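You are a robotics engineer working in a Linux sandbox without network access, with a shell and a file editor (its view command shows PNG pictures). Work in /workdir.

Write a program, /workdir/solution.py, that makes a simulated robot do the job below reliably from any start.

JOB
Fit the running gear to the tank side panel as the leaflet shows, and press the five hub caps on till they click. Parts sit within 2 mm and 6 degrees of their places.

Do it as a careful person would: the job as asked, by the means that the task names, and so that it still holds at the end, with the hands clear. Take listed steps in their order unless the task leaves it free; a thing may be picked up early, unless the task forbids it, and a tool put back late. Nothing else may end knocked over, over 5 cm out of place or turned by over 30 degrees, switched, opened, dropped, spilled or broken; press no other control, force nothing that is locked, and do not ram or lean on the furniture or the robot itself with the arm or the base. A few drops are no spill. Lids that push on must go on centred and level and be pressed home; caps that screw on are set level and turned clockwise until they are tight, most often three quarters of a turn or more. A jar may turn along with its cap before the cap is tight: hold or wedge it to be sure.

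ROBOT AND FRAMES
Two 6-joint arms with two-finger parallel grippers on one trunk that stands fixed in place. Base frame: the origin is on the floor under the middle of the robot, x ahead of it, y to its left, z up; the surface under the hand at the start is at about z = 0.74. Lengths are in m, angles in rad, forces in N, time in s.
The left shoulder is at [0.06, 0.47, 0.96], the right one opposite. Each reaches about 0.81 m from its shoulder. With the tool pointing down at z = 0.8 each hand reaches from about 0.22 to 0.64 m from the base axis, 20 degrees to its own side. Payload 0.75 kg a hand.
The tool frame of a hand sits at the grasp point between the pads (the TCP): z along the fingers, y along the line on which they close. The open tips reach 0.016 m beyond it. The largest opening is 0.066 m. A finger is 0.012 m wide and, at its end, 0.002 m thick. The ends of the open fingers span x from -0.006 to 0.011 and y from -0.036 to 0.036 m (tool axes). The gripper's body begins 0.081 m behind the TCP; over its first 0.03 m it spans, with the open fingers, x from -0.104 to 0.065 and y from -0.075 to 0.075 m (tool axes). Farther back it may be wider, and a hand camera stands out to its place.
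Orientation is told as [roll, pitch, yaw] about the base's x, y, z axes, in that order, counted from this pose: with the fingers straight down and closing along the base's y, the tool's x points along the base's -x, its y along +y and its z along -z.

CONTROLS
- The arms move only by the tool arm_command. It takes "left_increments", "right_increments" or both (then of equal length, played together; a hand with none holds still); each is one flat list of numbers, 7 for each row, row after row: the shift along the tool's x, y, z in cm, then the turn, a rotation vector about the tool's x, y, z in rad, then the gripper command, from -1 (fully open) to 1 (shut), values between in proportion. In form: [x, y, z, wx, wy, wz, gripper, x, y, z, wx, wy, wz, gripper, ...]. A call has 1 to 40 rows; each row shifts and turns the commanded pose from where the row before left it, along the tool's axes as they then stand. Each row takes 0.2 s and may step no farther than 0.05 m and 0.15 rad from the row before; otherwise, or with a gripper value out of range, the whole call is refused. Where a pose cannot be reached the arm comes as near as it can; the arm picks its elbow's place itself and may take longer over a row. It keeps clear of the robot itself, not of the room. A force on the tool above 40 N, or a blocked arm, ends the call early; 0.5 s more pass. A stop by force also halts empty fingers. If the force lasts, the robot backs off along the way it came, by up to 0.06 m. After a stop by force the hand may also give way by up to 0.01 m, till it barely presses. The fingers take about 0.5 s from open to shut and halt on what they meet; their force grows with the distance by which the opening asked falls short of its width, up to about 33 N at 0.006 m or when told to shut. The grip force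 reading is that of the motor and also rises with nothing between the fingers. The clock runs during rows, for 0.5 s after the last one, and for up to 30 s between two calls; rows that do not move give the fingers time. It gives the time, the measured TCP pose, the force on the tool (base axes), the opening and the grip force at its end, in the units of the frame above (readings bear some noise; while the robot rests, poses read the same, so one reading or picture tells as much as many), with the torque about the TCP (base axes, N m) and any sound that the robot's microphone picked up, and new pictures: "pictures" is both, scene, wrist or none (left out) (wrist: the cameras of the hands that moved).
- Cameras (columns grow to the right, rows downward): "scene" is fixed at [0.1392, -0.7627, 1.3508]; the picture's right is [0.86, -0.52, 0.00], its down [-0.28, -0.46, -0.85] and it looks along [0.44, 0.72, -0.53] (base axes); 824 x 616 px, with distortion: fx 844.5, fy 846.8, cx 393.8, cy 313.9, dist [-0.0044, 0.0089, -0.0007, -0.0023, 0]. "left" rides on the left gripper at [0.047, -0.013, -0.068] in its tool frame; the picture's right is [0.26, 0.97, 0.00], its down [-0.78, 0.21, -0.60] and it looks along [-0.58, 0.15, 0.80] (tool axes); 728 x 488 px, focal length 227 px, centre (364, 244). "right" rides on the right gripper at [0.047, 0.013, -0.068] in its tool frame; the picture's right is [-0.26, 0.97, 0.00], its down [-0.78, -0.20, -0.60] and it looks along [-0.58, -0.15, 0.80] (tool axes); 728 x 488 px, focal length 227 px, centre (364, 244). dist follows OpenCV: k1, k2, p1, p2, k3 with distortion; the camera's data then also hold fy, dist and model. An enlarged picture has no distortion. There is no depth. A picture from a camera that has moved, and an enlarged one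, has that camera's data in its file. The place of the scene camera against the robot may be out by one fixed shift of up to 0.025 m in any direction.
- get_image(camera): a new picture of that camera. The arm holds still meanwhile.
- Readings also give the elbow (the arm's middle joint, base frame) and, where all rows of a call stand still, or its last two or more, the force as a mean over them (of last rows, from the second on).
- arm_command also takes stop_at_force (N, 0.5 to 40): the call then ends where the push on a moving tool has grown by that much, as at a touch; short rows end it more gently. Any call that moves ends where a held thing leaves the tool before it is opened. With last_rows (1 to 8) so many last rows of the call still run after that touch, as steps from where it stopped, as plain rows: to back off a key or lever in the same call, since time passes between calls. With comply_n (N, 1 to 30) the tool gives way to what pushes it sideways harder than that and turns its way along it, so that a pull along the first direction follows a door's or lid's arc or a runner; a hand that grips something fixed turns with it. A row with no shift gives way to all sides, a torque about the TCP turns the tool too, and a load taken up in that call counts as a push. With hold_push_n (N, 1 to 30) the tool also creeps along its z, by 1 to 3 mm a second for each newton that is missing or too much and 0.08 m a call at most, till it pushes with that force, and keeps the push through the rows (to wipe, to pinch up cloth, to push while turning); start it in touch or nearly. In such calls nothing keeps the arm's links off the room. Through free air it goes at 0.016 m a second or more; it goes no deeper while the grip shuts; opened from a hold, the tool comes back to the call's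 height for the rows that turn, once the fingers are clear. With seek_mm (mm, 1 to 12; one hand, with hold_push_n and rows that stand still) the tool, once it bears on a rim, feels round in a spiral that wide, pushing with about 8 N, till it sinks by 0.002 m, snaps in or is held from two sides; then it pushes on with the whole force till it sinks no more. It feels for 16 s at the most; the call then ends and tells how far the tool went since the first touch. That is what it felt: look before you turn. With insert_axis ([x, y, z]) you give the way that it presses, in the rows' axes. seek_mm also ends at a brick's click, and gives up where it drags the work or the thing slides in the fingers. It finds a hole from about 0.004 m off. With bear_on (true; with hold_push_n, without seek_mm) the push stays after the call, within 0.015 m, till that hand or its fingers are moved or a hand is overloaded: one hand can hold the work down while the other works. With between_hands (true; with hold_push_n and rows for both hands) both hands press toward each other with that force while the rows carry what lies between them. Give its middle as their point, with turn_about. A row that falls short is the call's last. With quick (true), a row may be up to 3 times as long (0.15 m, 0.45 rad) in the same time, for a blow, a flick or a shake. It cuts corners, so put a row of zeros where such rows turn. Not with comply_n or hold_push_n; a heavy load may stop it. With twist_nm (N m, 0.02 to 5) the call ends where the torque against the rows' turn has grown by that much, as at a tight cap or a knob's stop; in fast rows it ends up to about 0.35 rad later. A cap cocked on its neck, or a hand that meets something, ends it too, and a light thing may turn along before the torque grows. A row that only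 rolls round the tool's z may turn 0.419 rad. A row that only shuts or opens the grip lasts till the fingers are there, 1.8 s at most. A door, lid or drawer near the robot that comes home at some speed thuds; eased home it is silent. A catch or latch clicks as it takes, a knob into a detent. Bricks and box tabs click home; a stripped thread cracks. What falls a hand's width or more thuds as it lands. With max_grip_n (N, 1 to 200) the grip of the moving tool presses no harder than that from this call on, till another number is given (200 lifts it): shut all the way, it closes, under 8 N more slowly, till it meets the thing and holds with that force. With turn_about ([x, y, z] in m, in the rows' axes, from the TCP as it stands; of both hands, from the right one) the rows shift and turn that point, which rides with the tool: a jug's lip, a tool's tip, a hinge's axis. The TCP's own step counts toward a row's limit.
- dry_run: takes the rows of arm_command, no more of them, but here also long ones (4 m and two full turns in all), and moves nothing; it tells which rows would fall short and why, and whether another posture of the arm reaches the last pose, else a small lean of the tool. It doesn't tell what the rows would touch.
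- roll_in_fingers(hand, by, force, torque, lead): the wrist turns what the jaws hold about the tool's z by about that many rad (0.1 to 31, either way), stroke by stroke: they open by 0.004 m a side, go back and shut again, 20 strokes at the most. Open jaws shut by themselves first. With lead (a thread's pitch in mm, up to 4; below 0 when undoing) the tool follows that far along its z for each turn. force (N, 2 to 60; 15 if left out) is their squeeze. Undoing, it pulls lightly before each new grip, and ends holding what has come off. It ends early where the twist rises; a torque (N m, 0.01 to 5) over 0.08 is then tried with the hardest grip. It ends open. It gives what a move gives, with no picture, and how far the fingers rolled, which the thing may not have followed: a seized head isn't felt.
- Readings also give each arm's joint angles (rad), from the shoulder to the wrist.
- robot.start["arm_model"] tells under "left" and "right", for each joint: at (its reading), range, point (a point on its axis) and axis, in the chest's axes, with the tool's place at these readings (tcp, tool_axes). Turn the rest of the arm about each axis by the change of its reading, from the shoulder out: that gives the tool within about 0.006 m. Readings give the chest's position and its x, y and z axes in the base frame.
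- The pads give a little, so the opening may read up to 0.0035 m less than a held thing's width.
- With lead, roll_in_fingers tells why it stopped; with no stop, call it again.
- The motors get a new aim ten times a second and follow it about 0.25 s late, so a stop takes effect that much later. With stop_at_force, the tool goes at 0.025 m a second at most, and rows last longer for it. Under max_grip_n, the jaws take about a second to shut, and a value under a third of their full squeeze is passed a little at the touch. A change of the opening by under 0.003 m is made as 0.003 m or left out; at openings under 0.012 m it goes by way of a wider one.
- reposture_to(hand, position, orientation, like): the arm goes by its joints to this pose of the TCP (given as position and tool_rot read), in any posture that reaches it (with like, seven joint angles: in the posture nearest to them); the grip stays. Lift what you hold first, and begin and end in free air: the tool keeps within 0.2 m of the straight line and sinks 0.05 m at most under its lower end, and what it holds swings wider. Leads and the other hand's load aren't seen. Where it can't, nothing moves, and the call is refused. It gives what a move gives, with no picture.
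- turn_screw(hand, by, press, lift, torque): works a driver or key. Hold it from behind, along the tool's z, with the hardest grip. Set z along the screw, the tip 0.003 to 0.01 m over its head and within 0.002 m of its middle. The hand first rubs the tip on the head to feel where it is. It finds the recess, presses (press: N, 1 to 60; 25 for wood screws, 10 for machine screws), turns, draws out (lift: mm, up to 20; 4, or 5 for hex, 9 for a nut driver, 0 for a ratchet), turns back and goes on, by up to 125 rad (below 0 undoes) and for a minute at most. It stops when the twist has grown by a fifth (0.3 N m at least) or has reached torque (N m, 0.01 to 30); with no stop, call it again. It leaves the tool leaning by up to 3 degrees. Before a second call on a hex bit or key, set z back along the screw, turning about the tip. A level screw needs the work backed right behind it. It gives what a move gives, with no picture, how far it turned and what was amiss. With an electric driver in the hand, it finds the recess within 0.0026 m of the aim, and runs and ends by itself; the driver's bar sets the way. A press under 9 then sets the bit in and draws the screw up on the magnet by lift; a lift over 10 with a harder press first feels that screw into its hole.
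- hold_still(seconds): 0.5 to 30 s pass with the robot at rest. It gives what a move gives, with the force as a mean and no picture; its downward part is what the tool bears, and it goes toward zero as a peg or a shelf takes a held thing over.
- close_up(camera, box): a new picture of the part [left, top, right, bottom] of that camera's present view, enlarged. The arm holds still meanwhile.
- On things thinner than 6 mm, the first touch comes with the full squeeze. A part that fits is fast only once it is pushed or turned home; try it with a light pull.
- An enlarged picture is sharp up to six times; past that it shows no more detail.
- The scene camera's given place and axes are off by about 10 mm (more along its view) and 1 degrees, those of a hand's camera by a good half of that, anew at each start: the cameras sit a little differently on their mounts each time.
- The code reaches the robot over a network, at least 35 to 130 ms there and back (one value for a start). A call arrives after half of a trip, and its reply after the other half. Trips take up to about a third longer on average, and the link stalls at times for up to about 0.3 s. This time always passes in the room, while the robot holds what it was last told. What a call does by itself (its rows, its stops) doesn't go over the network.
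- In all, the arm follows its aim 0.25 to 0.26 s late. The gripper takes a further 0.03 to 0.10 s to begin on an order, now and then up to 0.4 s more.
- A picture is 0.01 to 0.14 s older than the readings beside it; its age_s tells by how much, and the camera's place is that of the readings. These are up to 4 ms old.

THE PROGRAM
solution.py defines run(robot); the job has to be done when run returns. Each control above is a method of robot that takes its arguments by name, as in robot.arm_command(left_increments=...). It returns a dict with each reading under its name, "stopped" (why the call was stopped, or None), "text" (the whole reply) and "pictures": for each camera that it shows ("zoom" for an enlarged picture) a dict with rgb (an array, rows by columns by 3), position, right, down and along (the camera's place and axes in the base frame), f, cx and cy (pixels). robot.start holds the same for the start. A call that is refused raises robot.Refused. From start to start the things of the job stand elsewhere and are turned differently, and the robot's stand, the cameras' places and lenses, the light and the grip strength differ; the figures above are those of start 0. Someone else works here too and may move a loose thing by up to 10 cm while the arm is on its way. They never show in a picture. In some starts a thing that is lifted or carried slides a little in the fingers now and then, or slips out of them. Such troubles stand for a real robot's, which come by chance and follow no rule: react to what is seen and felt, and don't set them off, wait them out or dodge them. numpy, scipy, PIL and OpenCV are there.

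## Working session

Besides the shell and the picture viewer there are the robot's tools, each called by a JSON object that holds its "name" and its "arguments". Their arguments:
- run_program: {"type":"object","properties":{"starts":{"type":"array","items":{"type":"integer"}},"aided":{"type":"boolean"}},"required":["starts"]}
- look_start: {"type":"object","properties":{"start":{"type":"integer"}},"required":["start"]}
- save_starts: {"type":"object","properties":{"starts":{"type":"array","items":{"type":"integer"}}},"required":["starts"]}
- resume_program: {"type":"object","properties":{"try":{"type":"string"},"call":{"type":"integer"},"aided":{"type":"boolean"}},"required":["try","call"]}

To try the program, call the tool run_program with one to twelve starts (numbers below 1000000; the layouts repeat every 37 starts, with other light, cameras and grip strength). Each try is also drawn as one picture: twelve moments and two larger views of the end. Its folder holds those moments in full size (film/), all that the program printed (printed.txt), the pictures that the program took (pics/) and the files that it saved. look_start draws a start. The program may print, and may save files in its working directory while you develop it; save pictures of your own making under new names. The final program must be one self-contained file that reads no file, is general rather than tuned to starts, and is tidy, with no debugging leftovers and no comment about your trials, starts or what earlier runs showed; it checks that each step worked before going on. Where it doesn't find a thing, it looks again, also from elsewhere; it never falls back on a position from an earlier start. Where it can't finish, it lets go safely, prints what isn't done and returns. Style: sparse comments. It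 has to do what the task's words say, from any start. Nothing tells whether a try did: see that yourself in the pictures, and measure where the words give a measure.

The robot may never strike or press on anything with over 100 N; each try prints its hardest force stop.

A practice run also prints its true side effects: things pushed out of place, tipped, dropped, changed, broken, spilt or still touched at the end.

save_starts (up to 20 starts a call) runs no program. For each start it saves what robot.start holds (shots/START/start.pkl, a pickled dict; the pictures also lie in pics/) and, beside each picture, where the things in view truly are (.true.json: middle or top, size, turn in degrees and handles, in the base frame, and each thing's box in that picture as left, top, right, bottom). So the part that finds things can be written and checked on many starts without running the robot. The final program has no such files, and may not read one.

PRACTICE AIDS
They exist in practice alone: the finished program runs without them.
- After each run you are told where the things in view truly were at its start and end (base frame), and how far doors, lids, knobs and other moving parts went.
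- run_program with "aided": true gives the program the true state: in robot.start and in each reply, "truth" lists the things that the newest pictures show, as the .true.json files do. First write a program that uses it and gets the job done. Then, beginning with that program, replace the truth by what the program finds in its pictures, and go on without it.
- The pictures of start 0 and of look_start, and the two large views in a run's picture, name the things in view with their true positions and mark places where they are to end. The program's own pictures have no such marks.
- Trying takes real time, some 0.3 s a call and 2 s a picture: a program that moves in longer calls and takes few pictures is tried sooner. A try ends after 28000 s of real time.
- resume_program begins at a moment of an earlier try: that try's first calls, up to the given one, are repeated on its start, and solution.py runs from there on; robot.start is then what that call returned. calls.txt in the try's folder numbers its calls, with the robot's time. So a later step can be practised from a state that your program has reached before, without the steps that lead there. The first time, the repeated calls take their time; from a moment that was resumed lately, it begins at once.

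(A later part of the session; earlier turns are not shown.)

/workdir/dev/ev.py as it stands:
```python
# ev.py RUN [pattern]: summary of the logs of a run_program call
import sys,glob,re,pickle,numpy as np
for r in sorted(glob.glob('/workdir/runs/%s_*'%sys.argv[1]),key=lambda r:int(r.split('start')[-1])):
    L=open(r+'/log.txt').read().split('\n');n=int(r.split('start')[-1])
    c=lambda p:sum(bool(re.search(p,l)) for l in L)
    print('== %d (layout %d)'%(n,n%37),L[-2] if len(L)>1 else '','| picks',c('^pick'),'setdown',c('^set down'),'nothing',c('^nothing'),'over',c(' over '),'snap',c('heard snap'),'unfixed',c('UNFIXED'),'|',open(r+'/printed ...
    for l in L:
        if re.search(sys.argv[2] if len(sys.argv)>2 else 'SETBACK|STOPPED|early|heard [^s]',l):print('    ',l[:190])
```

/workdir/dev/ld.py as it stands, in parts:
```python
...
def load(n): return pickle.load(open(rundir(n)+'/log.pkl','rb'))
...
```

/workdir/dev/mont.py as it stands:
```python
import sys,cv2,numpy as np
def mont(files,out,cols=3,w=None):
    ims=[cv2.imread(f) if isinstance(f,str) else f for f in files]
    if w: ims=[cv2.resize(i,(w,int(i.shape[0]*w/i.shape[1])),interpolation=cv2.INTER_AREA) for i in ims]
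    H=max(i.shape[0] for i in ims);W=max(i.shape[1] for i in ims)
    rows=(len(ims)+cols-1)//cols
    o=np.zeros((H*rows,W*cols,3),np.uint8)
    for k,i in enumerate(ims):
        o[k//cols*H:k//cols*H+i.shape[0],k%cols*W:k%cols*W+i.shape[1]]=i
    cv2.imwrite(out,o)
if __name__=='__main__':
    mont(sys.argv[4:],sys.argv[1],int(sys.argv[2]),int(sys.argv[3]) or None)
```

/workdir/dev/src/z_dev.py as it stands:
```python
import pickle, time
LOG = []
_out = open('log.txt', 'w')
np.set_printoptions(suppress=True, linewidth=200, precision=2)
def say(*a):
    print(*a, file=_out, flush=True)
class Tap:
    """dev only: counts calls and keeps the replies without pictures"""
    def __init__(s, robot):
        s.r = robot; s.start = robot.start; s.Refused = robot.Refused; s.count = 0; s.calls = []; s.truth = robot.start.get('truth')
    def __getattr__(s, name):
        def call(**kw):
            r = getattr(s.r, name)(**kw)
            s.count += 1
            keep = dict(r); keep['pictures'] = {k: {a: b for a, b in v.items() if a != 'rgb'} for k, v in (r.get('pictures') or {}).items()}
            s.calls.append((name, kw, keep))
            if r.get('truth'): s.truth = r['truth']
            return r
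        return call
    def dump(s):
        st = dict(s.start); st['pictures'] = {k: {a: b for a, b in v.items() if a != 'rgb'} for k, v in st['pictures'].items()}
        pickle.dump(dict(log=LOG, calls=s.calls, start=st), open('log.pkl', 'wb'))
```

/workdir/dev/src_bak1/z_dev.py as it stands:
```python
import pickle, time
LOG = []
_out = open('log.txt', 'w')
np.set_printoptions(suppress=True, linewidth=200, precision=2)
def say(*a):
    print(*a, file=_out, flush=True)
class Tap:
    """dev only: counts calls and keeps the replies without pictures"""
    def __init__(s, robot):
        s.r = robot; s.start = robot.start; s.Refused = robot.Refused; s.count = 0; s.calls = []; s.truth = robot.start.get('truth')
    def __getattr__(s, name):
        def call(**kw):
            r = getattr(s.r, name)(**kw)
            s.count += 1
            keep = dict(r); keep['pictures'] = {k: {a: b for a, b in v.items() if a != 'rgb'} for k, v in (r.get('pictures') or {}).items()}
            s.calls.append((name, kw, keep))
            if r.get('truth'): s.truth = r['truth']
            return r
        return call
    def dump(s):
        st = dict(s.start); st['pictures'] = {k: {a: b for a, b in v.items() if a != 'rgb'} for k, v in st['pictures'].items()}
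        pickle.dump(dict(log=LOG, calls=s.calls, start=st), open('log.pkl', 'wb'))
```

```bash
cd /workdir/dev; python3 ev.py 032 'SETBACK|STOPPED|heard [^s]|push home|panel moved|CRASH|  route' | cut -c1-200; python3 t51.py 032 | head -3
```

```text
== 130 (layout 19) calls 825 time 1060.2 cpu 207 | picks 14 setdown 1 nothing 1 over 98 snap 5 unfixed 0 | All parts are fitted and the caps are pressed home.
     SETBACK the part does not go on its pin None
     SETBACK the part has slid in the fingers None
     panel moved [-0.05 -0.42  0.    0.    0.   -2.38]
== 139 (layout 28) calls 652 time 791.8 cpu 118 | picks 13 setdown 0 nothing 0 over 69 snap 5 unfixed 0 | All parts are fitted and the caps are pressed home.
== 140 (layout 29) calls 615 time 785.8 cpu 117 | picks 13 setdown 0 nothing 0 over 55 snap 5 unfixed 0 | All parts are fitted and the caps are pressed home.
== 141 (layout 30) calls 732 time 948.4 cpu 173 | picks 16 setdown 2 nothing 1 over 66 snap 5 unfixed 1 | All parts are fitted and the caps are pressed home.
     SETBACK something is in the way of the fingers [0.15 0.03 0.01]
== 142 (layout 31) calls 646 time 797.2 cpu 142 | picks 14 setdown 1 nothing 1 over 52 snap 5 unfixed 0 | All parts are fitted and the caps are pressed home.
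== 143 (layout 32) calls 699 time 932.0 cpu 164 | picks 16 setdown 3 nothing 1 over 55 snap 5 unfixed 0 | All parts are fitted and the caps are pressed home.
== 144 (layout 33) calls 673 time 887.3 cpu 161 | picks 16 setdown 3 nothing 0 over 47 snap 5 unfixed 1 | All parts are fitted and the caps are pressed home.
== 145 (layout 34) calls 710 time 1087.6 cpu 182 | picks 14 setdown 0 nothing 4 over 54 snap 5 unfixed 0 | All parts are fitted and the caps are pressed home.
     SETBACK something is in the way of the fingers [ 0.16  0.01 -0.  ]
== 146 (layout 35) calls 701 time 852.8 cpu 154 | picks 14 setdown 1 nothing 0 over 67 snap 5 unfixed 1 | All parts are fitted and the caps are pressed home.
== 147 (layout 36) calls 637 time 879.6 cpu 125 | picks 14 setdown 1 nothing 1 over 50 snap 5 unfixed 0 | All parts are fitted and the caps are pressed home.
== 148 (layout 0) calls 769 time 1071.2 cpu 193 | picks 18 setdown 4 nothing 0 over 53 snap 5 unfixed 2 | All parts are fitted and the caps are pressed home.
     SETBACK something is in the way of the fingers [-0.17 -0.12 -0.  ]
== 149 (layout 1) calls 679 time 879.6 cpu 141 | picks 15 setdown 2 nothing 0 over 54 snap 5 unfixed 0 | All parts are fitted and the caps are pressed home.
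032 n 60 first 60 second 0 failed 0
   first grip waist lift elbow pitch x z .. depth [29.85, 0.69, 1.14, 0.78, 12.82, 3.11, 12.74, 1.0, 1.0, -4.57]
   second grip waist lift elbow pitch x z .. depth [nan, nan, nan, nan, nan, nan, nan, nan, nan, nan]/workdir/dev/t51.py:16: RuntimeWarning: Mean of empty slice.
  for nm,m in (('first',ok&(R[:,7]==1)),('second',ok&(R[:,7]==2)),('fail',~ok)): print('  ',nm,'grip waist lift elbow pitch x z .. depth',np.round(R[m].mean(0),2).tolist())
numpy/_core/_methods.py:136: RuntimeWarning: invalid value encountered in divide
  ret = um.true_divide(
```

```bash
cd /workdir/runs; for r in 032_start141 032_start145 032_start148 031_start116 031_start132; do echo $r; grep -B7 "something is in the way" $r/log.txt | grep -A8 "^pick" | cut -c1-170; done; grep -h "^  grip" 03*/log.txt | tr -d '[]' | awk '{r=sqrt($2*$2+$3*$3+$4*$4); b=int(r); h[b]++} END{for(k in h) print k,h[k]}' | sort -n
```

```text
032_start141
pick hub cap [147.51  33.67   6.2 ] [0. 0. 1.] left cost 6.1 pitch 32 skew 0.00 [-0.69  1.28  0.66 -0.02  0.65  0.04] # 511
  seen [ 0.38 -0.2  -0.02] share 0.89 tool off [ 0.73 -0.54 57.69] # 514
  seen [ 0.34 -0.14 -0.41] share 0.78 tool off [-2.48  1.49 16.55] # 517
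  seen [ 0.18 -0.11 -0.47] share 0.74 tool off [ 1.13 -0.64  9.49] # 520
  grip [ 2.2  -1.72  4.78]
SETBACK something is in the way of the fingers [0.15 0.03 0.01]
032_start145
pick hub cap [160.34  12.33  -1.8 ] [0. 0. 1.] right cost 10.2 pitch 32 skew 0.00 [ 0.73  1.4   0.44 -0.25  0.8   0.51] # 520
  seen [0.27 0.19 0.  ] share 0.82 tool off [-2.01  0.11 53.06] # 524
  seen [ 0.    0.04 -0.04] share 0.78 tool off [ 0.13 -0.11 18.26] # 527
  seen [ 0.04  0.05 -0.13] share 0.75 tool off [ 0.17 -0.77  6.99] # 530
  grip [3.21 1.3  4.52]
SETBACK something is in the way of the fingers [ 0.16  0.01 -0.  ]
032_start148
pick hub cap [-166.18 -120.05   -0.35] [-0.99 -0.15 -0.  ] right cost 10.1 pitch -54 skew -0.00 [ 1.18  0.75  1.88 -1.3   0.52  2.21] # 626
  seen [ 0.12 -0.05 -0.15] share 0.90 tool off [-4.14 -1.88 54.82] # 629
  seen [ 0.05 -0.12 -0.1 ] share 0.86 tool off [-2.26 -2.34 20.39] # 632
  seen [-0.43 -0.21 -0.08] share 0.85 tool off [-3.1  -3.63  6.43] # 635
  grip [-1.45 -1.62 -1.47]
  grip [-4.62 -0.71 -2.14]
SETBACK something is in the way of the fingers [-0.17 -0.12 -0.  ]
031_start116
pick drive wheel [ 10.85 -82.87  10.  ] [0. 0. 1.] left cost 4.8 pitch 45 skew 0.00 [-0.97  1.33  0.66 -0.16  0.4   0.15] # 173
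  seen [0.06 0.33 0.37] share 0.81 tool off [-5.02 -2.37 54.71] # 176
  seen [-0.03 -0.04  0.23] share 0.81 tool off [-2.02 -0.38 18.79] # 179
  seen [-0.13  0.18  0.22] share 0.87 tool off [-0.56 -0.01  7.13] # 182
  grip [ 1.97 -1.75  4.78]
SETBACK something is in the way of the fingers [ 0.01 -0.08  0.01]
031_start132
pick drive wheel [-36.47 -47.69  10.  ] [0. 0. 1.] left cost 2.0 pitch 23 skew 0.00 [-1.06  1.31  0.55  0.06  0.86 -0.04] # 141
  seen [0.05 0.12 0.5 ] share 0.91 tool off [-5.24  0.84 54.82] # 144
  seen [ 0.11 -0.11  0.38] share 0.92 tool off [-1.09  0.29 21.11] # 147
  seen [-0.01  0.05  0.32] share 0.85 tool off [ 1.13 -0.33  7.9 ] # 150
  grip [ 1.8  -1.36  4.86]
SETBACK something is in the way of the fingers [-0.04 -0.05  0.01]
0 202
1 278
2 75
3 18
4 2
5 6
```

```bash
cd /workdir/dev; cat > t59.py <<'E'
from ld import *
np.set_printoptions(suppress=True,precision=1,linewidth=220)
for n,k0,k1 in (('032_start141',514,523),('032_start145',524,533),('031_start116',176,185),('031_start132',144,153)):
    d=load(n);k=0;print(n)
    for e in d['log']:
        if e[0] in('look','zoom'): k=e[-1]
        if e[0]=='move' and k0<=k<k1-1:
            r=d['calls'][k][2]
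            print('  ',k+1,'way',e[4][:3],'moved',(e[5]-e[2])[:3]*1e3,'cmd-read',(e[3]-e[5])[:3]*1e3,'goal-read',(e[6]-e[5])[:3]*1e3,'F',r.get(e[1]+'_contact_force'))
E
python3 t59.py
```

```text
032_start141
   515 way [1. 1. 1.] moved [ 0. 62. 12.] cmd-read [  0.6  -5.3 -17.1] goal-read [ 1.  -2.  -6.9] F [-9.4, 7.7, 3.9]
   518 way [ 1.  1. -1.] moved [  2.  28. -28.] cmd-read [ -0.8  -8.4 -13.8] goal-read [-0.8 -6.4 15.7] F [-12.6, 10.0, 4.2]
   521 way [ 1.  1. -1.] moved [ 0. 11. -2.] cmd-read [ -0.9  -4.2 -12. ] goal-read [-0.7 -1.1 12.9] F [-6.0, 3.1, 4.4]
032_start145
   525 way [-1.  1. -1.] moved [ -4.  68. -19.] cmd-read [ -1.6 -16.9  -3.6] goal-read [ 2.5 -7.5 10.5] F [-14.7, -12.7, 3.8]
   528 way [ 1.  1. -1.] moved [ 0. 22. -8.] cmd-read [  1.9 -17.2  -1.3] goal-read [ 2.5 -6.5 13.1] F [-14.1, -13.3, 3.9]
   531 way [ 1.  1. -1.] moved [ 0.  9. -2.] cmd-read [  2.7 -11.7  -2. ] goal-read [2.5 1.1 8.7] F [4.8, 3.6, 2.4]
031_start116
   177 way [ 1.  1. -1.] moved [ 7. 65. -5.] cmd-read [  2.5  -8.6 -14.7] goal-read [ 0.9 -2.6 -0.4] F [-11.0, 14.3, 5.0]
   180 way [ 1.  1. -1.] moved [  2.  26. -12.] cmd-read [  1.1  -9.7 -12.4] goal-read [-1.2 -3.6  3.4] F [-10.3, 14.2, 4.2]
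   183 way [-1.  1. -1.] moved [ 0. 10. -6.] cmd-read [-2.5 -4.5 -9.6] goal-read [-1.2  2.6  4.8] F [-0.5, 1.9, 4.1]
031_start132
   145 way [1. 1. 1.] moved [ 3. 54.  9.] cmd-read [  3.    4.8 -24.3] goal-read [  2.3   9.  -15.8] F [1.2, -3.8, 3.6]
   148 way [ 1.  1. -1.] moved [  4.  31. -18.] cmd-read [  0.3  -0.6 -26.7] goal-read [-1.6 -1.3  2. ] F [-1.2, 1.2, 2.2]
   151 way [ 1.  1. -1.] moved [0. 7. 0.] cmd-read [  0.3   5.7 -26.6] goal-read [-1.6  5.4  2. ] F [0.0, 0.6, 4.4]
```

```bash
cd /workdir/dev; ls -la . src; cat build.sh; wc -l src/*
```

```text
.:
total 163840
drwxr-xr-x 4 agent agent      4096 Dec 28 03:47 .
drwxr-xr-x 7 agent agent      4096 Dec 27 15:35 ..
-rw-r--r-- 1 agent agent      1614 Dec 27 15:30 base.py
-rwxr-xr-x 1 agent agent       251 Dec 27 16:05 build.sh
-rwxr-xr-x 1 agent agent       150 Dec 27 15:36 cat.sh
-rw-r--r-- 1 agent agent      1456 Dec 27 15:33 collect1.py
-rw-r--r-- 1 agent agent      1718 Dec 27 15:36 collect2.py
-rw-r--r-- 1 agent agent      1813 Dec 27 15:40 collect3.py
-rw-r--r-- 1 agent agent       711 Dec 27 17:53 ev.py
-rw-r--r-- 1 agent agent      2260 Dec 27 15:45 fit.py
-rw-r--r-- 1 agent agent       975 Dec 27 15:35 kin.py
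-rw-r--r-- 1 agent agent      1272 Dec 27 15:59 lay.py
-rw-r--r-- 1 agent agent      3395 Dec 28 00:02 ld.py
-rw-r--r-- 1 agent agent      1532 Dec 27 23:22 lint.py
-rw-r--r-- 1 agent agent       605 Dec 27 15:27 mont.py
-rw-r--r-- 1 agent agent      2682 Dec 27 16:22 mounts.pkl
-rw-r--r-- 1 agent agent       640 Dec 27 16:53 sh.py
-rw-r--r-- 1 agent agent     83314 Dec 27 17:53 solution_014.py
drwxr-xr-x 2 agent agent      4096 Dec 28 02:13 src
drwxr-xr-x 2 agent agent      4096 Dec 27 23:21 src_bak1
-rw-r--r-- 1 agent agent       415 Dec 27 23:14 sub.py
-rw-r--r-- 1 agent agent       592 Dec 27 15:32 t1.py
-rw-r--r-- 1 agent agent      1535 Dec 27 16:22 t10.py
-rw-r--r-- 1 agent agent       440 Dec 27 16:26 t11.py
-rw-r--r-- 1 agent agent      1157 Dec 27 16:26 t12.py
-rw-r--r-- 1 agent agent      1102 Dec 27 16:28 t13.py
-rw-r--r-- 1 agent agent       455 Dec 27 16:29 t14.py
-rw-r--r-- 1 agent agent      1525 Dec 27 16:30 t15.py
-rw-r--r-- 1 agent agent      2113 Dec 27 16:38 t16.py
-rw-r--r-- 1 agent agent      2599 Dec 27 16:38 t16b.py
-rw-r--r-- 1 agent agent      2576 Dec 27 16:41 t16c.py
-rw-r--r-- 1 agent agent      1565 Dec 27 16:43 t17.py
-rw-r--r-- 1 agent agent      2623 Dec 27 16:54 t18.py
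-rw-r--r-- 1 agent agent      2842 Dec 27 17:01 t19.py
-rw-r--r-- 1 agent agent       643 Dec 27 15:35 t2.py
-rw-r--r-- 1 agent agent       551 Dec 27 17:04 t20.py
-rw-r--r-- 1 agent agent      1434 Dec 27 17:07 t21.py
-rw-r--r-- 1 agent agent      1547 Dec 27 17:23 t22.py
-rw-r--r-- 1 agent agent       815 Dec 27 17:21 t23.py
-rw-r--r-- 1 agent agent      1405 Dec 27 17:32 t24.py
-rw-r--r-- 1 agent agent      1146 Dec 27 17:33 t25.py
-rw-r--r-- 1 agent agent      2119 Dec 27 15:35 t3.py
-rw-r--r-- 1 agent agent       710 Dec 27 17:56 t30.py
-rw-r--r-- 1 agent agent      1017 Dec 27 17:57 t31.py
-rw-r--r-- 1 agent agent       538 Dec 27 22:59 t32.py
-rw-r--r-- 1 agent agent       670 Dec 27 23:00 t33.py
-rw-r--r-- 1 agent agent      1639 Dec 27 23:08 t34.py
-rw-r--r-- 1 agent agent       602 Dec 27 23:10 t35.py
-rw-r--r-- 1 agent agent       479 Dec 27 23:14 t36.py
-rw-r--r-- 1 agent agent      1980 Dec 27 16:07 t4.py
-rw-r--r-- 1 agent agent       925 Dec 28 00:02 t40.py
-rw-r--r-- 1 agent agent       998 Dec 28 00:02 t41.py
-rw-r--r-- 1 agent agent       776 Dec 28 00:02 t42.py
-rw-r--r-- 1 agent agent       860 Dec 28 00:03 t43.py
-rw-r--r-- 1 agent agent       919 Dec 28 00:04 t44.py
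-rw-r--r-- 1 agent agent       483 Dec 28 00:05 t45.py
-rw-r--r-- 1 agent agent      1029 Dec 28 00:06 t46.py
-rw-r--r-- 1 agent agent       546 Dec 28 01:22 t47.py
-rw-r--r-- 1 agent agent       972 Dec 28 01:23 t48.py
-rw-r--r-- 1 agent agent      1024 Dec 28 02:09 t49.py
-rw-r--r-- 1 agent agent      2306 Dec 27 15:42 t5.py
-rw-r--r-- 1 agent agent       990 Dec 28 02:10 t50.py
-rw-r--r-- 1 agent agent      1229 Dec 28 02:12 t51.py
-rw-r--r-- 1 agent agent       409 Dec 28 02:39 t52.py
-rw-r--r-- 1 agent agent       592 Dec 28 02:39 t53.py
-rw-r--r-- 1 agent agent       551 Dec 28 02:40 t54.py
-rw-r--r-- 1 agent agent       751 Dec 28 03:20 t55.py
-rw-r--r-- 1 agent agent       986 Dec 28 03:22 t56.py
-rw-r--r-- 1 agent agent       795 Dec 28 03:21 t57.py
-rw-r--r-- 1 agent agent       801 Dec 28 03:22 t58.py
-rw-r--r-- 1 agent agent       527 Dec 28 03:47 t59.py
-rw-r--r-- 1 agent agent      2404 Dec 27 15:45 t6.py
-rw-r--r-- 1 agent agent      2853 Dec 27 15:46 t7.py
-rw-r--r-- 1 agent agent       830 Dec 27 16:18 t8.py
-rw-r--r-- 1 agent agent      1860 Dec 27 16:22 t9.py
-rw-r--r-- 1 agent agent       834 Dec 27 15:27 tab.py
-rw-r--r-- 1 agent agent 167370146 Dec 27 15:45 views.pkl
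-rw-r--r-- 1 agent agent      4641 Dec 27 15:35 vis.py

src:
total 144
drwxr-xr-x 2 agent agent  4096 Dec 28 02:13 .
drwxr-xr-x 4 agent agent  4096 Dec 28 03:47 ..
-rw-r--r-- 1 agent agent  5201 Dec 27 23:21 a_core.py
-rw-r--r-- 1 agent agent  8754 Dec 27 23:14 b_grid.py
-rw-r--r-- 1 agent agent 12028 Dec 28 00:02 c_shapes.py
-rw-r--r-- 1 agent agent 10105 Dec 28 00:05 d_find.py
-rw-r--r-- 1 agent agent 10510 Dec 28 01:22 e_arm.py
-rw-r--r-- 1 agent agent 16055 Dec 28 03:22 f_bench.py
-rw-r--r-- 1 agent agent 13170 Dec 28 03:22 g_hands.py
-rw-r--r-- 1 agent agent 17505 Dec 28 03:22 h_job.py
-rw-r--r-- 1 agent agent   722 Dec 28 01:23 x_drop.py
-rw-r--r-- 1 agent agent   333 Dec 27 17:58 x_main.py
-rw-r--r-- 1 agent agent   797 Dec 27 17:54 x_probe.py
-rw-r--r-- 1 agent agent  1926 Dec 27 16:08 x_test1.py
-rw-r--r-- 1 agent agent  2519 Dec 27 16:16 x_test2.py
-rw-r--r-- 1 agent agent  3319 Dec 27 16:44 x_test3.py
-rw-r--r-- 1 agent agent  1041 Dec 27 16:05 z_dev.py
#!/bin/bash
# dev build: build.sh main.py  (keeps #D lines);  final build: build.sh final
cd /workdir/dev/src
if [ "$1" = final ]; then cat [a-h]_*.py | grep -v '#D$' > /workdir/solution.py
else cat [a-h]_*.py z_dev.py "$@" > /workdir/solution.py; fi
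   156 src/a_core.py
   188 src/b_grid.py
   230 src/c_shapes.py
   185 src/d_find.py
   207 src/e_arm.py
   282 src/f_bench.py
   262 src/g_hands.py
   344 src/h_job.py
    15 src/x_drop.py
     8 src/x_main.py
    14 src/x_probe.py
    34 src/x_test1.py
    50 src/x_test2.py
    56 src/x_test3.py
    22 src/z_dev.py
  2053 total
```

```bash
cd /workdir/dev; cat src/a_core.py src/b_grid.py src/c_shapes.py
```

```text
"""Fits the running gear to the tank side panel and presses the hub caps on.

Everything is reckoned in the frame of the cutting mat, whose grid tells the hand cameras where they are.
"""
import collections
import functools
import itertools

import cv2
import numpy as np
from scipy import ndimage
from scipy.spatial.transform import Rotation

MM = 1e-3
UP = np.array([0.0, 0.0, 1.0])
TABLE_HEIGHT = 0.74
BOARD_THICKNESS = 0.008
BOARD_HALF = np.array([0.15, 0.40])
MAJOR, MINOR = 0.05, 0.01
MAT_COLOUR = np.array([66.0, 97, 133])


class Setback(Exception):
    """A step did not work out; it may be tried again. The place tells where a part was last known to be."""

    def __init__(self, why, place=None):
        super().__init__(why)
        self.place = place


class Snag(Setback):
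    """A part has caught on its pin, which may have shifted the panel."""


class Defeat(Exception):
    """The job cannot be finished."""


# ---------------------------------------------------------------- geometry

def norm(v):
    return np.linalg.norm(v, axis=-1)


def unit(v):
    return v / np.maximum(norm(v), 1e-12)[..., None]


def expm(v):
    return Rotation.from_rotvec(v).as_matrix()


def logm(R):
    return Rotation.from_matrix(R).as_rotvec()


def orthonormal(columns):
    u, _, vt = np.linalg.svd(np.array(columns, float).T)
    return u @ vt


def pose(R=np.eye(3), p=(0, 0, 0)):
    T = np.zeros(np.broadcast_shapes(np.shape(R)[:-2], np.shape(p)[:-1]) + (4, 4))
    T[..., :3, :3], T[..., :3, 3], T[..., 3, 3] = R, p, 1
    return T


def turn(axis, angle):
    """Pose turned about the x, y or z axis (0, 1, 2)."""
    i, j = (axis + 1) % 3, (axis + 2) % 3
    T = np.tile(np.eye(4), np.shape(angle) + (1, 1))
    T[..., i, i] = T[..., j, j] = np.cos(angle)
    T[..., j, i] = np.sin(angle)
    T[..., i, j] = -T[..., j, i]
    return T


def apply(T, points):
    return points @ np.swapaxes(T[..., :3, :3], -1, -2) + (T[..., None, :3, 3] if T.ndim > 2 else T[:3, 3])


def shifted(T, by):
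    return pose(p=by) @ T


def difference(A, B):
    """Shift and turn that lead from pose A to pose B."""
    return np.concatenate([B[..., :3, 3] - A[..., :3, 3], logm(B[..., :3, :3] @ np.swapaxes(A[..., :3, :3], -1, -2))], -1)


def swing(a, b):
    """Smallest rotation that takes direction a to direction b."""
    across = np.cross(a, b)
    return expm(unit(across + [1e-12, 0, 0]) * np.arctan2(norm(across), a @ b))


def angle_between(a, b):
    return np.arccos(np.clip((a * b).sum(-1), -1, 1))


def leaning(azimuth, lean):
    """Tool pointing down, its fingers leaning out toward the azimuth."""
    return turn(2, azimuth) @ turn(1, np.pi - np.asarray(lean))


class Chain:
    """Waist, shoulder, elbow and a spherical wrist; all angles are zero with the arm straight up."""
    USED = [0, 1, 3, 4, 5, 6]
    AXES = [2, 1, 1, 2, 1, 2]

    def __init__(self, model, chest):
        points = np.array(model['point'])[self.USED] + chest
        tcp = pose(orthonormal(model['tool_axes']), np.array(model['tcp']) + chest)
        self.shoulder = points[1]
        self.links = norm(np.diff([points[1], points[2], points[4], tcp[:3, 3]], axis=0))
        home = self.solve(tcp)
        self.sign = np.sign((self.joints(home)[2] * np.array(model['axis'])[self.USED]).sum(1))
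        self.zero = home - self.sign * np.array(model['at'])[self.USED]

    def from_readings(self, angles):
        return self.zero + self.sign * np.array(angles)[self.USED]

    def joints(self, q):
        """Tool pose, and each joint's place and axis."""
        upper, fore, hand = self.links
        T, places, axes = pose(p=self.shoulder), [], []
        for j, (axis, link) in enumerate(zip(self.AXES, (0, upper, fore, 0, 0, hand))):
            T = T @ turn(axis, q[..., j])
            places.append(T[..., :3, 3])
            axes.append(T[..., :3, axis])
            T = T @ pose(p=(0, 0, link))
        return T, np.stack(places, -2), np.stack(axes, -2)

    def tool(self, q):
        return self.joints(q)[0]

    def solve(self, T):
        upper, fore, hand = self.links
        w = T[..., :3, 3] - hand * T[..., :3, 2] - self.shoulder
        waist = np.arctan2(w[..., 1], w[..., 0])
        elbow = np.arccos(np.clip(((w * w).sum(-1) - upper ** 2 - fore ** 2) / (2 * upper * fore), -1, 1))
        lift = np.arctan2(norm(w[..., :2]), w[..., 2]) - np.arctan2(fore * np.sin(elbow), upper + fore * np.cos(elbow))
        M = turn(1, -lift - elbow) @ turn(2, -waist) @ T
        return np.stack([waist, lift, elbow, np.arctan2(M[..., 1, 2], M[..., 0, 2]),
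                         np.arccos(np.clip(M[..., 2, 2], -1, 1)), np.arctan2(M[..., 2, 1], -M[..., 2, 0])], -1)

    def torques(self, q, point, force):
        _, places, axes = self.joints(q)
        return (np.cross(point[..., None, :] - places, force) * axes).sum(-1)

    def load(self, q):
        """How much of the arm's own weight bears on each joint."""
        T, places, _ = self.joints(q)
        ends = [places[..., 1, :], places[..., 2, :], places[..., 4, :], T[..., :3, 3]]
        return sum(self.torques(q, (a + b) / 2, -UP) * (np.arange(6) < count)
                   for a, b, count in zip(ends, ends[1:], (2, 3, 6)))


# ---------------------------------------------------------------- cameras and the mat's grid

class View:
    """A picture with the pose of its camera."""

    def __init__(self, picture, T, white=None):
        self.rgb, self.f, self.T = picture['rgb'], picture['f'], T
        self.centre = np.array([picture['cx'], picture['cy']]) - 0.5
        self.size = np.array(self.rgb.shape[1::-1])
        self.fixed = False
        self.hidden = np.pad(np.zeros(self.size[::-1] - 8, np.uint8), 4, constant_values=255)
        self.smooth = cv2.GaussianBlur(self.rgb.astype(np.float32), (0, 0), 0.8)
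        self.blurred = {}
        if white is None:
            mat = self.smooth[blue_mask(self.rgb)]
            white = np.median(mat, 0) if len(mat) > 500 else MAT_COLOUR
        self.white = white

    @property
    def eye(self):
        return self.T[:3, 3]

    def depth(self, points):
        return (points - self.eye) @ self.T[:3, 2]

    def pixels(self, points):
        q = (points - self.eye) @ self.T[:3, :3]
        return q[..., :2] / np.maximum(q[..., 2:], 1e-4) * self.f + self.centre

    def rays(self, uv):
        return np.concatenate([(uv - self.centre) / self.f, np.ones(uv.shape[:-1] + (1,))], -1)

    def shows(self, uv):
        return sample(self.hidden, uv, 255) == 0

    def hues(self):
        """Redness, blueness and brightness, with the mat for a white card."""
        red, green, blue = np.moveaxis(np.log((self.smooth + 4) / np.float32(self.white + 4)), -1, 0)
        return red - green, blue - green, green

    def tones(self, sigma):
        """The blurred picture on a log scale; a fourth channel tells how olive green it is."""
        if sigma not in self.blurred:
            warm, cool, _ = self.hues
            olive = np.clip((-0.38 - cool) / 0.2, 0, 1) * np.clip((0.48 - warm) / 0.12, 0, 1)
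            tones = cv2.GaussianBlur(np.dstack([self.rgb, olive]), (0, 0), sigma)
            tones[..., :3] = np.log(tones[..., :3] + 20)
            self.blurred[sigma] = tones
        return self.blurred[sigma]


def sample(image, uv, outside=0):
    flat = np.clip(uv, -1e4, 1e4).astype(np.float32).reshape(-1, uv.shape[-2], 2)
    values = cv2.remap(image, flat, None, cv2.INTER_LINEAR, borderValue=(outside,) * 4)
    return values.reshape(uv.shape[:-1] + image.shape[2:])


def blue_mask(rgb):
    r, g, b = cv2.split(cv2.GaussianBlur(rgb, (0, 0), 1.2).astype(np.float32))
    return (b > 1.25 * r + 6) & (b > 1.08 * g) & (g > 1.12 * r) & (b > 45)


def grid_marks(view):
    """Points on the mat's light lines: their rays, the planes through their lines, and their strengths."""
    mat = cv2.morphologyEx(blue_mask(view.rgb).astype(np.uint8), cv2.MORPH_CLOSE, np.ones((3, 3), np.uint8))
    mat = cv2.erode(mat, np.ones((9, 9), np.uint8), borderValue=0) > 0
    grey = np.log(view.rgb.astype(np.float32) @ np.float32([0.5, 0.4, 0.1]) + 8)
    gx, gy, xx, xy, yy = (ndimage.gaussian_filter(grey, 1.2, order=order)
                          for order in ((0, 1), (1, 0), (0, 2), (1, 1), (2, 0)))
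    power = np.maximum(np.hypot((xx - yy) / 2, xy) - (xx + yy) / 2, 0) * mat
    angle = np.arctan2(cv2.GaussianBlur(-2 * power * xy, (0, 0), 3), cv2.GaussianBlur(power * (yy - xx), (0, 0), 3)) / 2
    nx, ny = np.cos(angle), np.sin(angle)
    bend = -(xx * nx * nx + 2 * xy * nx * ny + yy * ny * ny)
    offset = (gx * nx + gy * ny) / np.maximum(bend, 1e-6)
    y, x = np.nonzero(mat & (bend > 0.003) & (np.abs(offset) * np.maximum(np.abs(nx), np.abs(ny)) <= 0.55))
    if len(x) < 150:
        return None
    best = np.argsort(-bend[y, x])[:7000]
    at = y[best], x[best]
    rays = view.rays(np.c_[at[1] + nx[at] * offset[at], at[0] + ny[at] * offset[at]])
    planes = unit(np.cross(rays, np.c_[-ny[at], nx[at], 0 * nx[at]]))
    return rays, planes, np.minimum(bend[at] / np.percentile(bend[at], 90), 1.3)


def sort_marks(marks, R):
    """Keeps the marks that run along a grid direction and tells the axis that each lies across."""
    rays, planes, strength = marks
    tilt = np.abs(planes @ R.T)[:, :2]
    good = (tilt.min(1) < 0.12) & (unit(rays) @ R[2] < -0.2)
    return rays[good], tilt.argmax(1)[good], strength[good]


def level_on_grid(marks, R):
    _, planes, strength = marks
    for scale in (0.15, 0.1, 0.07, 0.05, 0.04, 0.03, 0.03, 0.02, 0.02):
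        normals = planes @ R.T
        along = np.eye(3)[np.abs(normals[:, :2]).argmin(1)]
        error, J = (normals * along).sum(1), np.cross(normals, along)
        JW = J.T * (strength / (1 + (error / scale) ** 2)) ** 2
        R = expm(-np.linalg.solve(JW @ J + 1e-3 * np.eye(3), JW @ error)) @ R
    return R


def place_on_grid(marks, R, guess):
    """The camera's place that suits the grid's spacing and lies nearest to the guess."""
    rays, across, strength = sort_marks(marks, R)
    d = rays @ R.T
    slope = d[np.arange(len(d)), across] / -d[:, 2]
    weight = strength ** 2 / (1 + (norm(d[:, :2]) / d[:, 2] / 2) ** 4)
    step = MAJOR / 100
    comb = sum(share * np.exp(-0.5 * (off_line(np.arange(100) * step, period) / max(0.8 * MM, 0.006 * guess[2])) ** 2)
               for period, share in ((MAJOR, 1), (MINOR, 0.3)))
    comb = np.conj(np.fft.rfft(comb - comb.mean()))
    best = (-np.inf, guess)
    for height in np.arange(max(guess[2] - 0.03, 0.015), guess[2] + 0.03, 0.003 * guess[2]):
        score, place = 0, np.r_[guess[:2], height]
        for axis in (0, 1):
            mine = across == axis
            counts = np.bincount(np.rint((guess[axis] + height * slope[mine]) / step).astype(int) % 100, weight[mine], 100)
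            match = np.fft.irfft(np.fft.rfft(counts) * comb, 100)
            score += match.max() / np.sqrt(counts.sum() + 1e-9)
            place[axis] -= off_line(match.argmax() * step, MAJOR)
        best = max(best, (score, place), key=lambda pair: pair[0])
    return best[1]


def off_line(x, period):
    return (x + period / 2) % period - period / 2


def fit_grid(marks, f, guess, sure=False):
    """Refines a camera pose; gives None unless the marks then lie on the grid.

    The strongest marks have to lie on its major lines, unless the guess is sure to be nearer than half a small square.
    """
    rays, across, strength = sort_marks(marks, guess[:3, :3])
    if min((across == 0).sum(), (across == 1).sum()) < 40:
        return None
    rows, T = np.arange(len(rays)), guess
    prior = np.diag(np.repeat([0.05 / MM, 10.0], 3) ** 2)
    coarse = [(MINOR if sure else MAJOR, scale) for scale in (6, 4, 3, 2, 1.5, 1)]
    for period, scale in coarse + [(MINOR, scale) for scale in (1, 0.7, 0.5, 0.4, 0.4)]:
        d = rays @ T[:3, :3].T
        reach = -T[2, 3] / d[:, 2]
        G = np.eye(3)[across]
        G[:, 2] = -d[rows, across] / d[:, 2]
        pixel = norm((G @ T[:3, :3])[:, :2]) * reach / f
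        error = off_line((T[:3, 3] + d * reach[:, None])[rows, across], period) / pixel
        J = np.c_[G, np.cross(d, G) * reach[:, None]] / pixel[:, None]
        JW = J.T * (strength ** (2 if period == MAJOR else 1) / (1 + (error / scale) ** 2) ** 2 * (period / pixel > 4 * scale))
        step = -np.linalg.solve(JW @ J + prior, JW @ error + prior @ difference(guess, T))
        T = pose(expm(step[3:]) @ T[:3, :3], T[:3, 3] + step[:3])
    near = np.abs(error) < 0.8
    line = np.rint((T[:3, 3] + d * reach[:, None])[rows, across] / MINOR) % 5
    for axis in (0, 1):
        mine = across == axis
        weights = [strength[mine & near & (line == i)] for i in range(5)]
        astray = not sure and np.argmax([w.sum() / (len(w) + 10) for w in weights])
        if astray or np.average(near[mine], weights=strength[mine] ** 2) < 0.85:
            return None
    return T


def localise(view, doubt):
    """Corrects the view's pose by the grid; the doubt is how far off its place may be."""
    marks, guess = grid_marks(view), view.T
    if marks is None:
        return

    def attempts():
        yield fit_grid(marks, view.f, guess)
        if doubt < MINOR:
            yield fit_grid(marks, view.f, guess, sure=True)
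        yield fit_grid(marks, view.f, pose(guess[:3, :3], place_on_grid(marks, guess[:3, :3], guess[:3, 3])))
        for nudge in [(0, 0, 0), (0, 0, 0.12), (0, 0, -0.12), *itertools.product((0.08, -0.08), (0.08, -0.08), (0,))]:
            R = level_on_grid(marks, expm(nudge) @ guess[:3, :3])
            yield fit_grid(marks, view.f, pose(R, place_on_grid(marks, R, guess[:3, 3])))

    for T in attempts():
        if T is None:
            continue
        T[:2, 3] = guess[:2, 3] + off_line(T[:2, 3] - guess[:2, 3], MAJOR)
        if norm(T[:3, 3] - guess[:3, 3]) < doubt and norm(difference(guess, T)[3:]) < 0.02 + 6 * doubt:
            view.T, view.fixed = T, True
            return


# ---------------------------------------------------------------- shapes, and fitting them to edges in pictures

class Round:
    """A body of revolution, in mm.

    Each ring is (radius, height, slopes of the two faces that meet there, weight). A wall is given by the radius and
    height at its two ends. Walls, and rings of negative weight, show only where they form the silhouette.
    """

    def __init__(self, name, radius, height, rings, walls):
        self.name, self.radius, self.height = name, radius * MM, height * MM
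        samples = []
        for r, z, low, high, weight in rings:
            count = 48 if r > 5 else 24
            samples += [(r * MM, z * MM, np.radians(low), np.radians(high), (i + 0.5) * 2 * np.pi / count, 0, weight)
                        for i in range(count)]
        for (r0, z0, r1, z1), side in itertools.product(walls, (1, -1)):
            slope = np.arctan2(r0 - r1, z1 - z0)
            count = 2 * int(np.clip(np.hypot(r1 - r0, z1 - z0) / 2, 2, 8))
            samples += [(r * MM, z * MM, slope, slope, 0, side, 1) for r, z in np.linspace((r0, z0), (r1, z1), count + 2)[1:-1]]
        *self.samples, weights = np.array(samples).T
        self.weights, self.crease = np.abs(weights), weights > 0

    def outline(self, foot, axis, eye):
        """Edge points, their directions and whether they show, for many poses at once."""
        r, z, low, high, angle, side = self.samples
        rise = ((eye - foot) * axis).sum(1, keepdims=True)
        out = eye - foot - rise * axis + 1e-9
        far = norm(out)[:, None]
        axes = np.stack([out / far, np.cross(axis, out / far), axis], 1)
        grazing = (r - np.tan(low * np.abs(side)) * (rise - z)) / far
        angle = np.where(side == 0, angle, side * np.arccos(np.clip(grazing, -1, 1)))
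        cos, sin = np.cos(angle), np.sin(angle)
        lower, upper = (np.cos(s) * (far * cos - r) + np.sin(s) * (rise - z) for s in (low, high))
        shown = (lower * upper < 0) | (self.crease & (lower > 0.15 * np.hypot(far, rise)))
        points = foot[:, None] + np.stack([r * cos, r * sin, z + 0 * cos], -1) @ axes
        along = np.where((side == 0)[:, None], np.stack([-sin, cos, 0 * cos], -1),
                         np.stack([-np.sin(low) * cos, -np.sin(low) * sin, np.cos(low) + 0 * cos], -1)) @ axes
        return points, along, np.where(side == 0, shown, np.abs(grazing) < 0.9)


def wheel(name, radius, height, face, groove):
    rings = [(r, height, 90, 90, 1) for r in (4.5, 8.0, *face, radius - 0.75)]
    rings += [(radius, height - 0.8, 0, 45, 1), (radius, 0.8, 0, 0, 0.5)] + [(radius, z, 0, 0, 0.5) for z in groove]
    return Round(name, radius, height, rings, [(radius, 0.8, radius, groove[0]), (radius, groove[1], radius, height - 0.8)])


COVER = Round('final drive cover', 17, 10, [(4.5, 10, 90, 90, 1), (16.85, 9.85, 0, 90, 1), (17, 0.3, 0, 0, 1)], [(17, 0.3, 17, 9.7)])
DRIVE = wheel('drive wheel', 20, 20, (16.0, 17.0), (7.4, 12.6))
IDLER = wheel('idler wheel', 15.5, 20, (12.5,), (7.4, 12.6))
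RUBBER = wheel('rubber-tyred wheel', 26, 22, (20.5, 21.5), (8.2, 13.8))
STEEL = wheel('steel-rimmed wheel', 25, 22, (21.6, 22.7), (8.2, 13.8))
CAP = Round('hub cap', 8, 12.4,
            [(8, 9.4, 0, 44, 1), (6.1, 11.4, 44, 76, -1), (8, 6.6, 0, 0, 0.3), (7.9, 0.2, -90, 0, 1), (2.5, 0, -90, -90, 1)],
            [(8, 0.2, 8, 9.4), (8, 9.4, 6.1, 11.4), (6.1, 11.4, 2, 12.4)])
AXLE = Round('axle', 3, 37, [(3, 31.2, 0, 90, 1), (2, 36, 0, 45, 0.5), (1, 37, 45, 90, 1)], [(3, 10, 3, 31), (2, 32, 2, 36)])
DRIVE_PIN = Round('drive pin', 3, 34, [(2.8, 33.5, 0, 60, 1)], [(3, 6, 3, 33)])
IDLER_PIN = Round('idler pin', 3, 32, [(2.8, 31.5, 0, 60, 1), (8, 11, 0, 90, 0.5)], [(3, 12, 3, 31)])


class Part:
    def __init__(self, kind, foot, axis=UP):
        self.kind, self.foot, self.axis = kind, np.array(foot, float), np.array(axis, float)

    @property
    def middle(self):
        return self.foot + self.axis * self.kind.height / 2

    @property
    def top(self):
        return self.foot + self.axis * self.kind.height

    @property
    def tilt(self):
        return angle_between(self.axis, UP)

    @property
    def lowest(self):
        return self.middle[2] - self.kind.height / 2 * abs(self.axis[2]) - self.kind.radius * np.sin(self.tilt)

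    def moved(self, T):
        return Part(self.kind, apply(T, self.foot), T[:3, :3] @ self.axis)

    def raised(self, by):
        return Part(self.kind, self.foot + by * UP, self.axis)

    def rim(self):
        angle = np.arange(16) * np.pi / 8
        ring = self.foot + self.kind.radius * np.c_[np.cos(angle), np.sin(angle), 0 * angle] @ swing(UP, self.axis).T
        return np.r_[ring, ring + self.kind.height * self.axis]

    def distance(self, points):
        d = points - self.middle
        along = d @ self.axis
        return outside(np.sqrt(np.maximum((d * d).sum(-1) - along ** 2, 0)) - self.kind.radius,
                       np.abs(along) - self.kind.height / 2)


Fit = collections.namedtuple('Fit', 'part score share')


def outside(*gaps):
    """Distance from a solid, given how far a point lies beyond each of its faces."""
    gaps = np.array(gaps)
    return np.sqrt((np.maximum(gaps, 0) ** 2).sum(0)) + np.minimum(gaps.max(0), 0)


OPENING = 0.066
TIP = 0.016
# tool z, the finger's two sides in tool x, its thickness
FINGER = np.array([(16, -4.5, 8.5, 2), (-28, -17, 18, 22), (-46, -24, 34, 30), (-81, -22, 24, 30)]) * MM


def finger_points(opening, side, levels):
    back, front, thick = (np.interp(-levels, -FINGER[:, 0], column) for column in FINGER.T[1:])
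    return np.concatenate([np.c_[x, side * (opening / 2 + y), levels]
                           for x in (back, (back + front) / 2, front) for y in (0 * thick, thick)])


def hand_points(opening, camera):
    """Points on a hand, and the room that each should have."""
    levels = np.array([16, 10, 3, -5, -15, -26, -38, -50, -65]) * MM
    fingers = np.concatenate([finger_points(opening, side, levels) for side in (1, -1)])
    rail = list(itertools.product((-0.03, 0.03), np.linspace(-0.075, 0.075, 7), (-0.081,)))
    housing = [(x, y, z) for x, z in ((-0.118, -0.123), (-0.106, -0.097), (-0.085, -0.106), (-0.06, -0.117))
               for y in (-0.03, -0.01, 0.01, 0.03)]
    body = np.r_[rail, housing]
    points = np.r_[fingers, body, [camera, camera + (0.009, 0, -0.013), (0, 0, -0.14), (0, 0, -0.2)]]
    return points, np.r_[0.5 * MM + 0.08 * (TIP - fingers[:, 2]), np.full(len(body), 8 * MM), 0.014, 0.016, 0.05, 0.05]


def candidates(start, x):
    """Poses near a start: x holds shifts of the middle, then how far the axis tips about y and toward y."""
    forward = unit(np.cross(start.axis, (1e-4, 1, 0)))
    axis = unit(start.axis + x[:, 3:] @ np.array([forward, np.cross(start.axis, forward)]))
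    return start.middle + x[:, :3] - axis * start.kind.height / 2, axis


def traced(view, kind, foot, axis):
    points, along, facing = kind.outline(foot, axis, view.eye)
    uv = view.pixels(points)
    return uv, unit(view.pixels(points + 1e-4 * along) - uv)[..., ::-1] * (1, -1), kind.weights * (facing & view.shows(uv))


def olive_contrast(view, uv, sigma):
    """How much greener it is inside than outside the convex hull of each set of points."""
    outward = turn(2, np.arange(48) * np.pi / 24)[:, :2, 0].astype(np.float32)
    corners = np.take_along_axis(uv, (outward @ np.swapaxes(np.float32(uv), 1, 2)).argmax(2)[..., None], 1)
    sides = np.roll(corners, -1, 1) - corners
    middle, step = corners + sides / 2, sigma * unit(sides)[..., ::-1] * (1, -1)
    inside, beyond = (sample(view.tones(sigma), middle + way * step)[..., 3] for way in (-1, 1))
    length = norm(sides) * view.shows(middle)
    return ((inside - beyond) * length).sum(1) / np.maximum(length.sum(1), 0.5 * norm(sides).sum(1))


def edge_score(views, kind, foot, axis, blur):
    """How well each pose's outline lies on edges. The caps are dark, so their colour has to help."""
    total = 0
    for view in views:
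        sigma = 2 ** (np.rint(2 * np.log2(max(blur * view.f / view.depth(foot[0]), 0.7))) / 2)
        uv, normal, weight = traced(view, kind, foot, axis)
        step = sample(view.tones(sigma), uv + sigma * normal) - sample(view.tones(sigma), uv - sigma * normal)
        step = norm((step[..., :3] * (weight > 0)[..., None]).reshape(len(foot), -1, 2, 3).mean(2))
        total = total + ((step / (step + 0.35) - 0.2) * weight.reshape(len(foot), -1, 2).mean(2)).sum(1) / kind.weights.sum()
        if kind is CAP:
            total = total + 0.15 * olive_contrast(view, uv, sigma)
    return total


def search(views, start, doubt, rng):
    """Finds the pose whose outline lies best on edges, narrowing a cloud of guesses."""
    mean, cover = np.zeros(5), np.diag(doubt ** 2)
    for blur in np.array([1.0, 1.0, 0.7, 0.7, 0.5, 0.5, 0.35, 0.35, 0.25]) * MM:
        x = np.r_[mean[None], mean + rng.standard_normal((149, 5)) @ np.linalg.cholesky(cover).T]
        score = edge_score(views, start.kind, *candidates(start, x), blur) - 0.002 * ((x / doubt) ** 2).sum(1)
        best = x[np.argsort(-score)[:16]]
        mean, cover = best[:6].mean(0), 0.25 * cover + 1.1 * np.cov(best.T)
    return mean


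def polish(views, start, doubt, x):
    """Pulls the outline onto the nearest edges; also tells what share of it has found one."""
    offsets = np.arange(-6, 6.1, 0.5)
    nudge = np.array([1e-5, 1e-5, 1e-5, 1e-3, 1e-3])
    for window in (2.5, 2.0, 1.5, 1.2, 1.0):
        A, b, found, seen = np.diag(doubt ** -2.0), -x / doubt ** 2, 0, 1e-9
        for view in views:
            uv, normal, weight = traced(view, start.kind, *candidates(start, x + np.r_[np.zeros((1, 5)), np.diag(nudge)]))
            n, weight = normal[0], weight[0]
            line = uv[0, :, None] + offsets[:, None] * n[:, None]
            colours = sum(sample(view.smooth, line + aside * n[:, None, ::-1] * (1, -1)) for aside in (-1.5, 0, 1.5)) / 3
            slope = norm(colours[:, 2:] - colours[:, :-2])
            rows = np.arange(len(slope))
            peaks = (slope[:, 1:-1] >= slope[:, :-2]) & (slope[:, 1:-1] > slope[:, 2:])
            i = 1 + np.argmax(peaks * np.sqrt(slope[:, 1:-1]) * np.exp(-0.5 * (offsets[2:-2] / window) ** 2), 1)
            before, peak, after = slope[rows, i - 1], slope[rows, i], slope[rows, i + 1]
            error = offsets[i + 1] + 0.25 * (after - before) / np.maximum(2 * peak - before - after, 1e-3)
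            firm = peak ** 2 / (peak ** 2 + 9) * peaks[rows, i - 1]
            J = (((uv[1:] - uv[0]) * n).sum(-1) / nudge[:, None]).T
            JW = J.T * (0.3 * weight * firm / (1 + (1.5 * error / window) ** 2) ** 2)
            A, b = A + JW @ J, b + JW @ error
            found, seen = found + (weight * firm * (np.abs(error) < 1.2)).sum(), seen + weight.sum()
        x = x + np.linalg.solve(A, b)
    return x, found / max(seen, 0.25 * start.kind.weights.sum())


def fit(views, starts, doubt, tries=2):
    """The best pose near any of the starts, with its score and the share of its outline that the pictures bear out."""
    rng, results = np.random.default_rng(0), []
    for start in starts:
        for x in [np.zeros(5)] + [search(views, start, doubt, rng) for _ in range(tries)]:
            x, share = polish(views, start, doubt, x)
            foot, axis = candidates(start, x[None])
            score = edge_score(views, start.kind, foot, axis, 0.2 * MM)[0] - 0.002 * ((x / doubt) ** 2).sum()
            results.append(Fit(Part(start.kind, foot[0], axis[0]), score + 0.1 * share, share))
    return max(results, key=lambda result: result.score)


def doubt_of(shift, tip):
    return np.r_[np.broadcast_to(shift, 3) * MM, np.broadcast_to(tip, 2)]


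def hide(view, points, margin):
    uv = view.pixels(points[view.depth(points) > 0.004])
    if len(uv) > 2:
        hull = cv2.convexHull(np.clip(uv, -2e4, 2e4).astype(np.int32))
        cv2.fillConvexPoly(view.hidden, hull, 255)
        cv2.polylines(view.hidden, [hull], True, 255, max(1, int(2 * margin * view.f / 0.09)))
```

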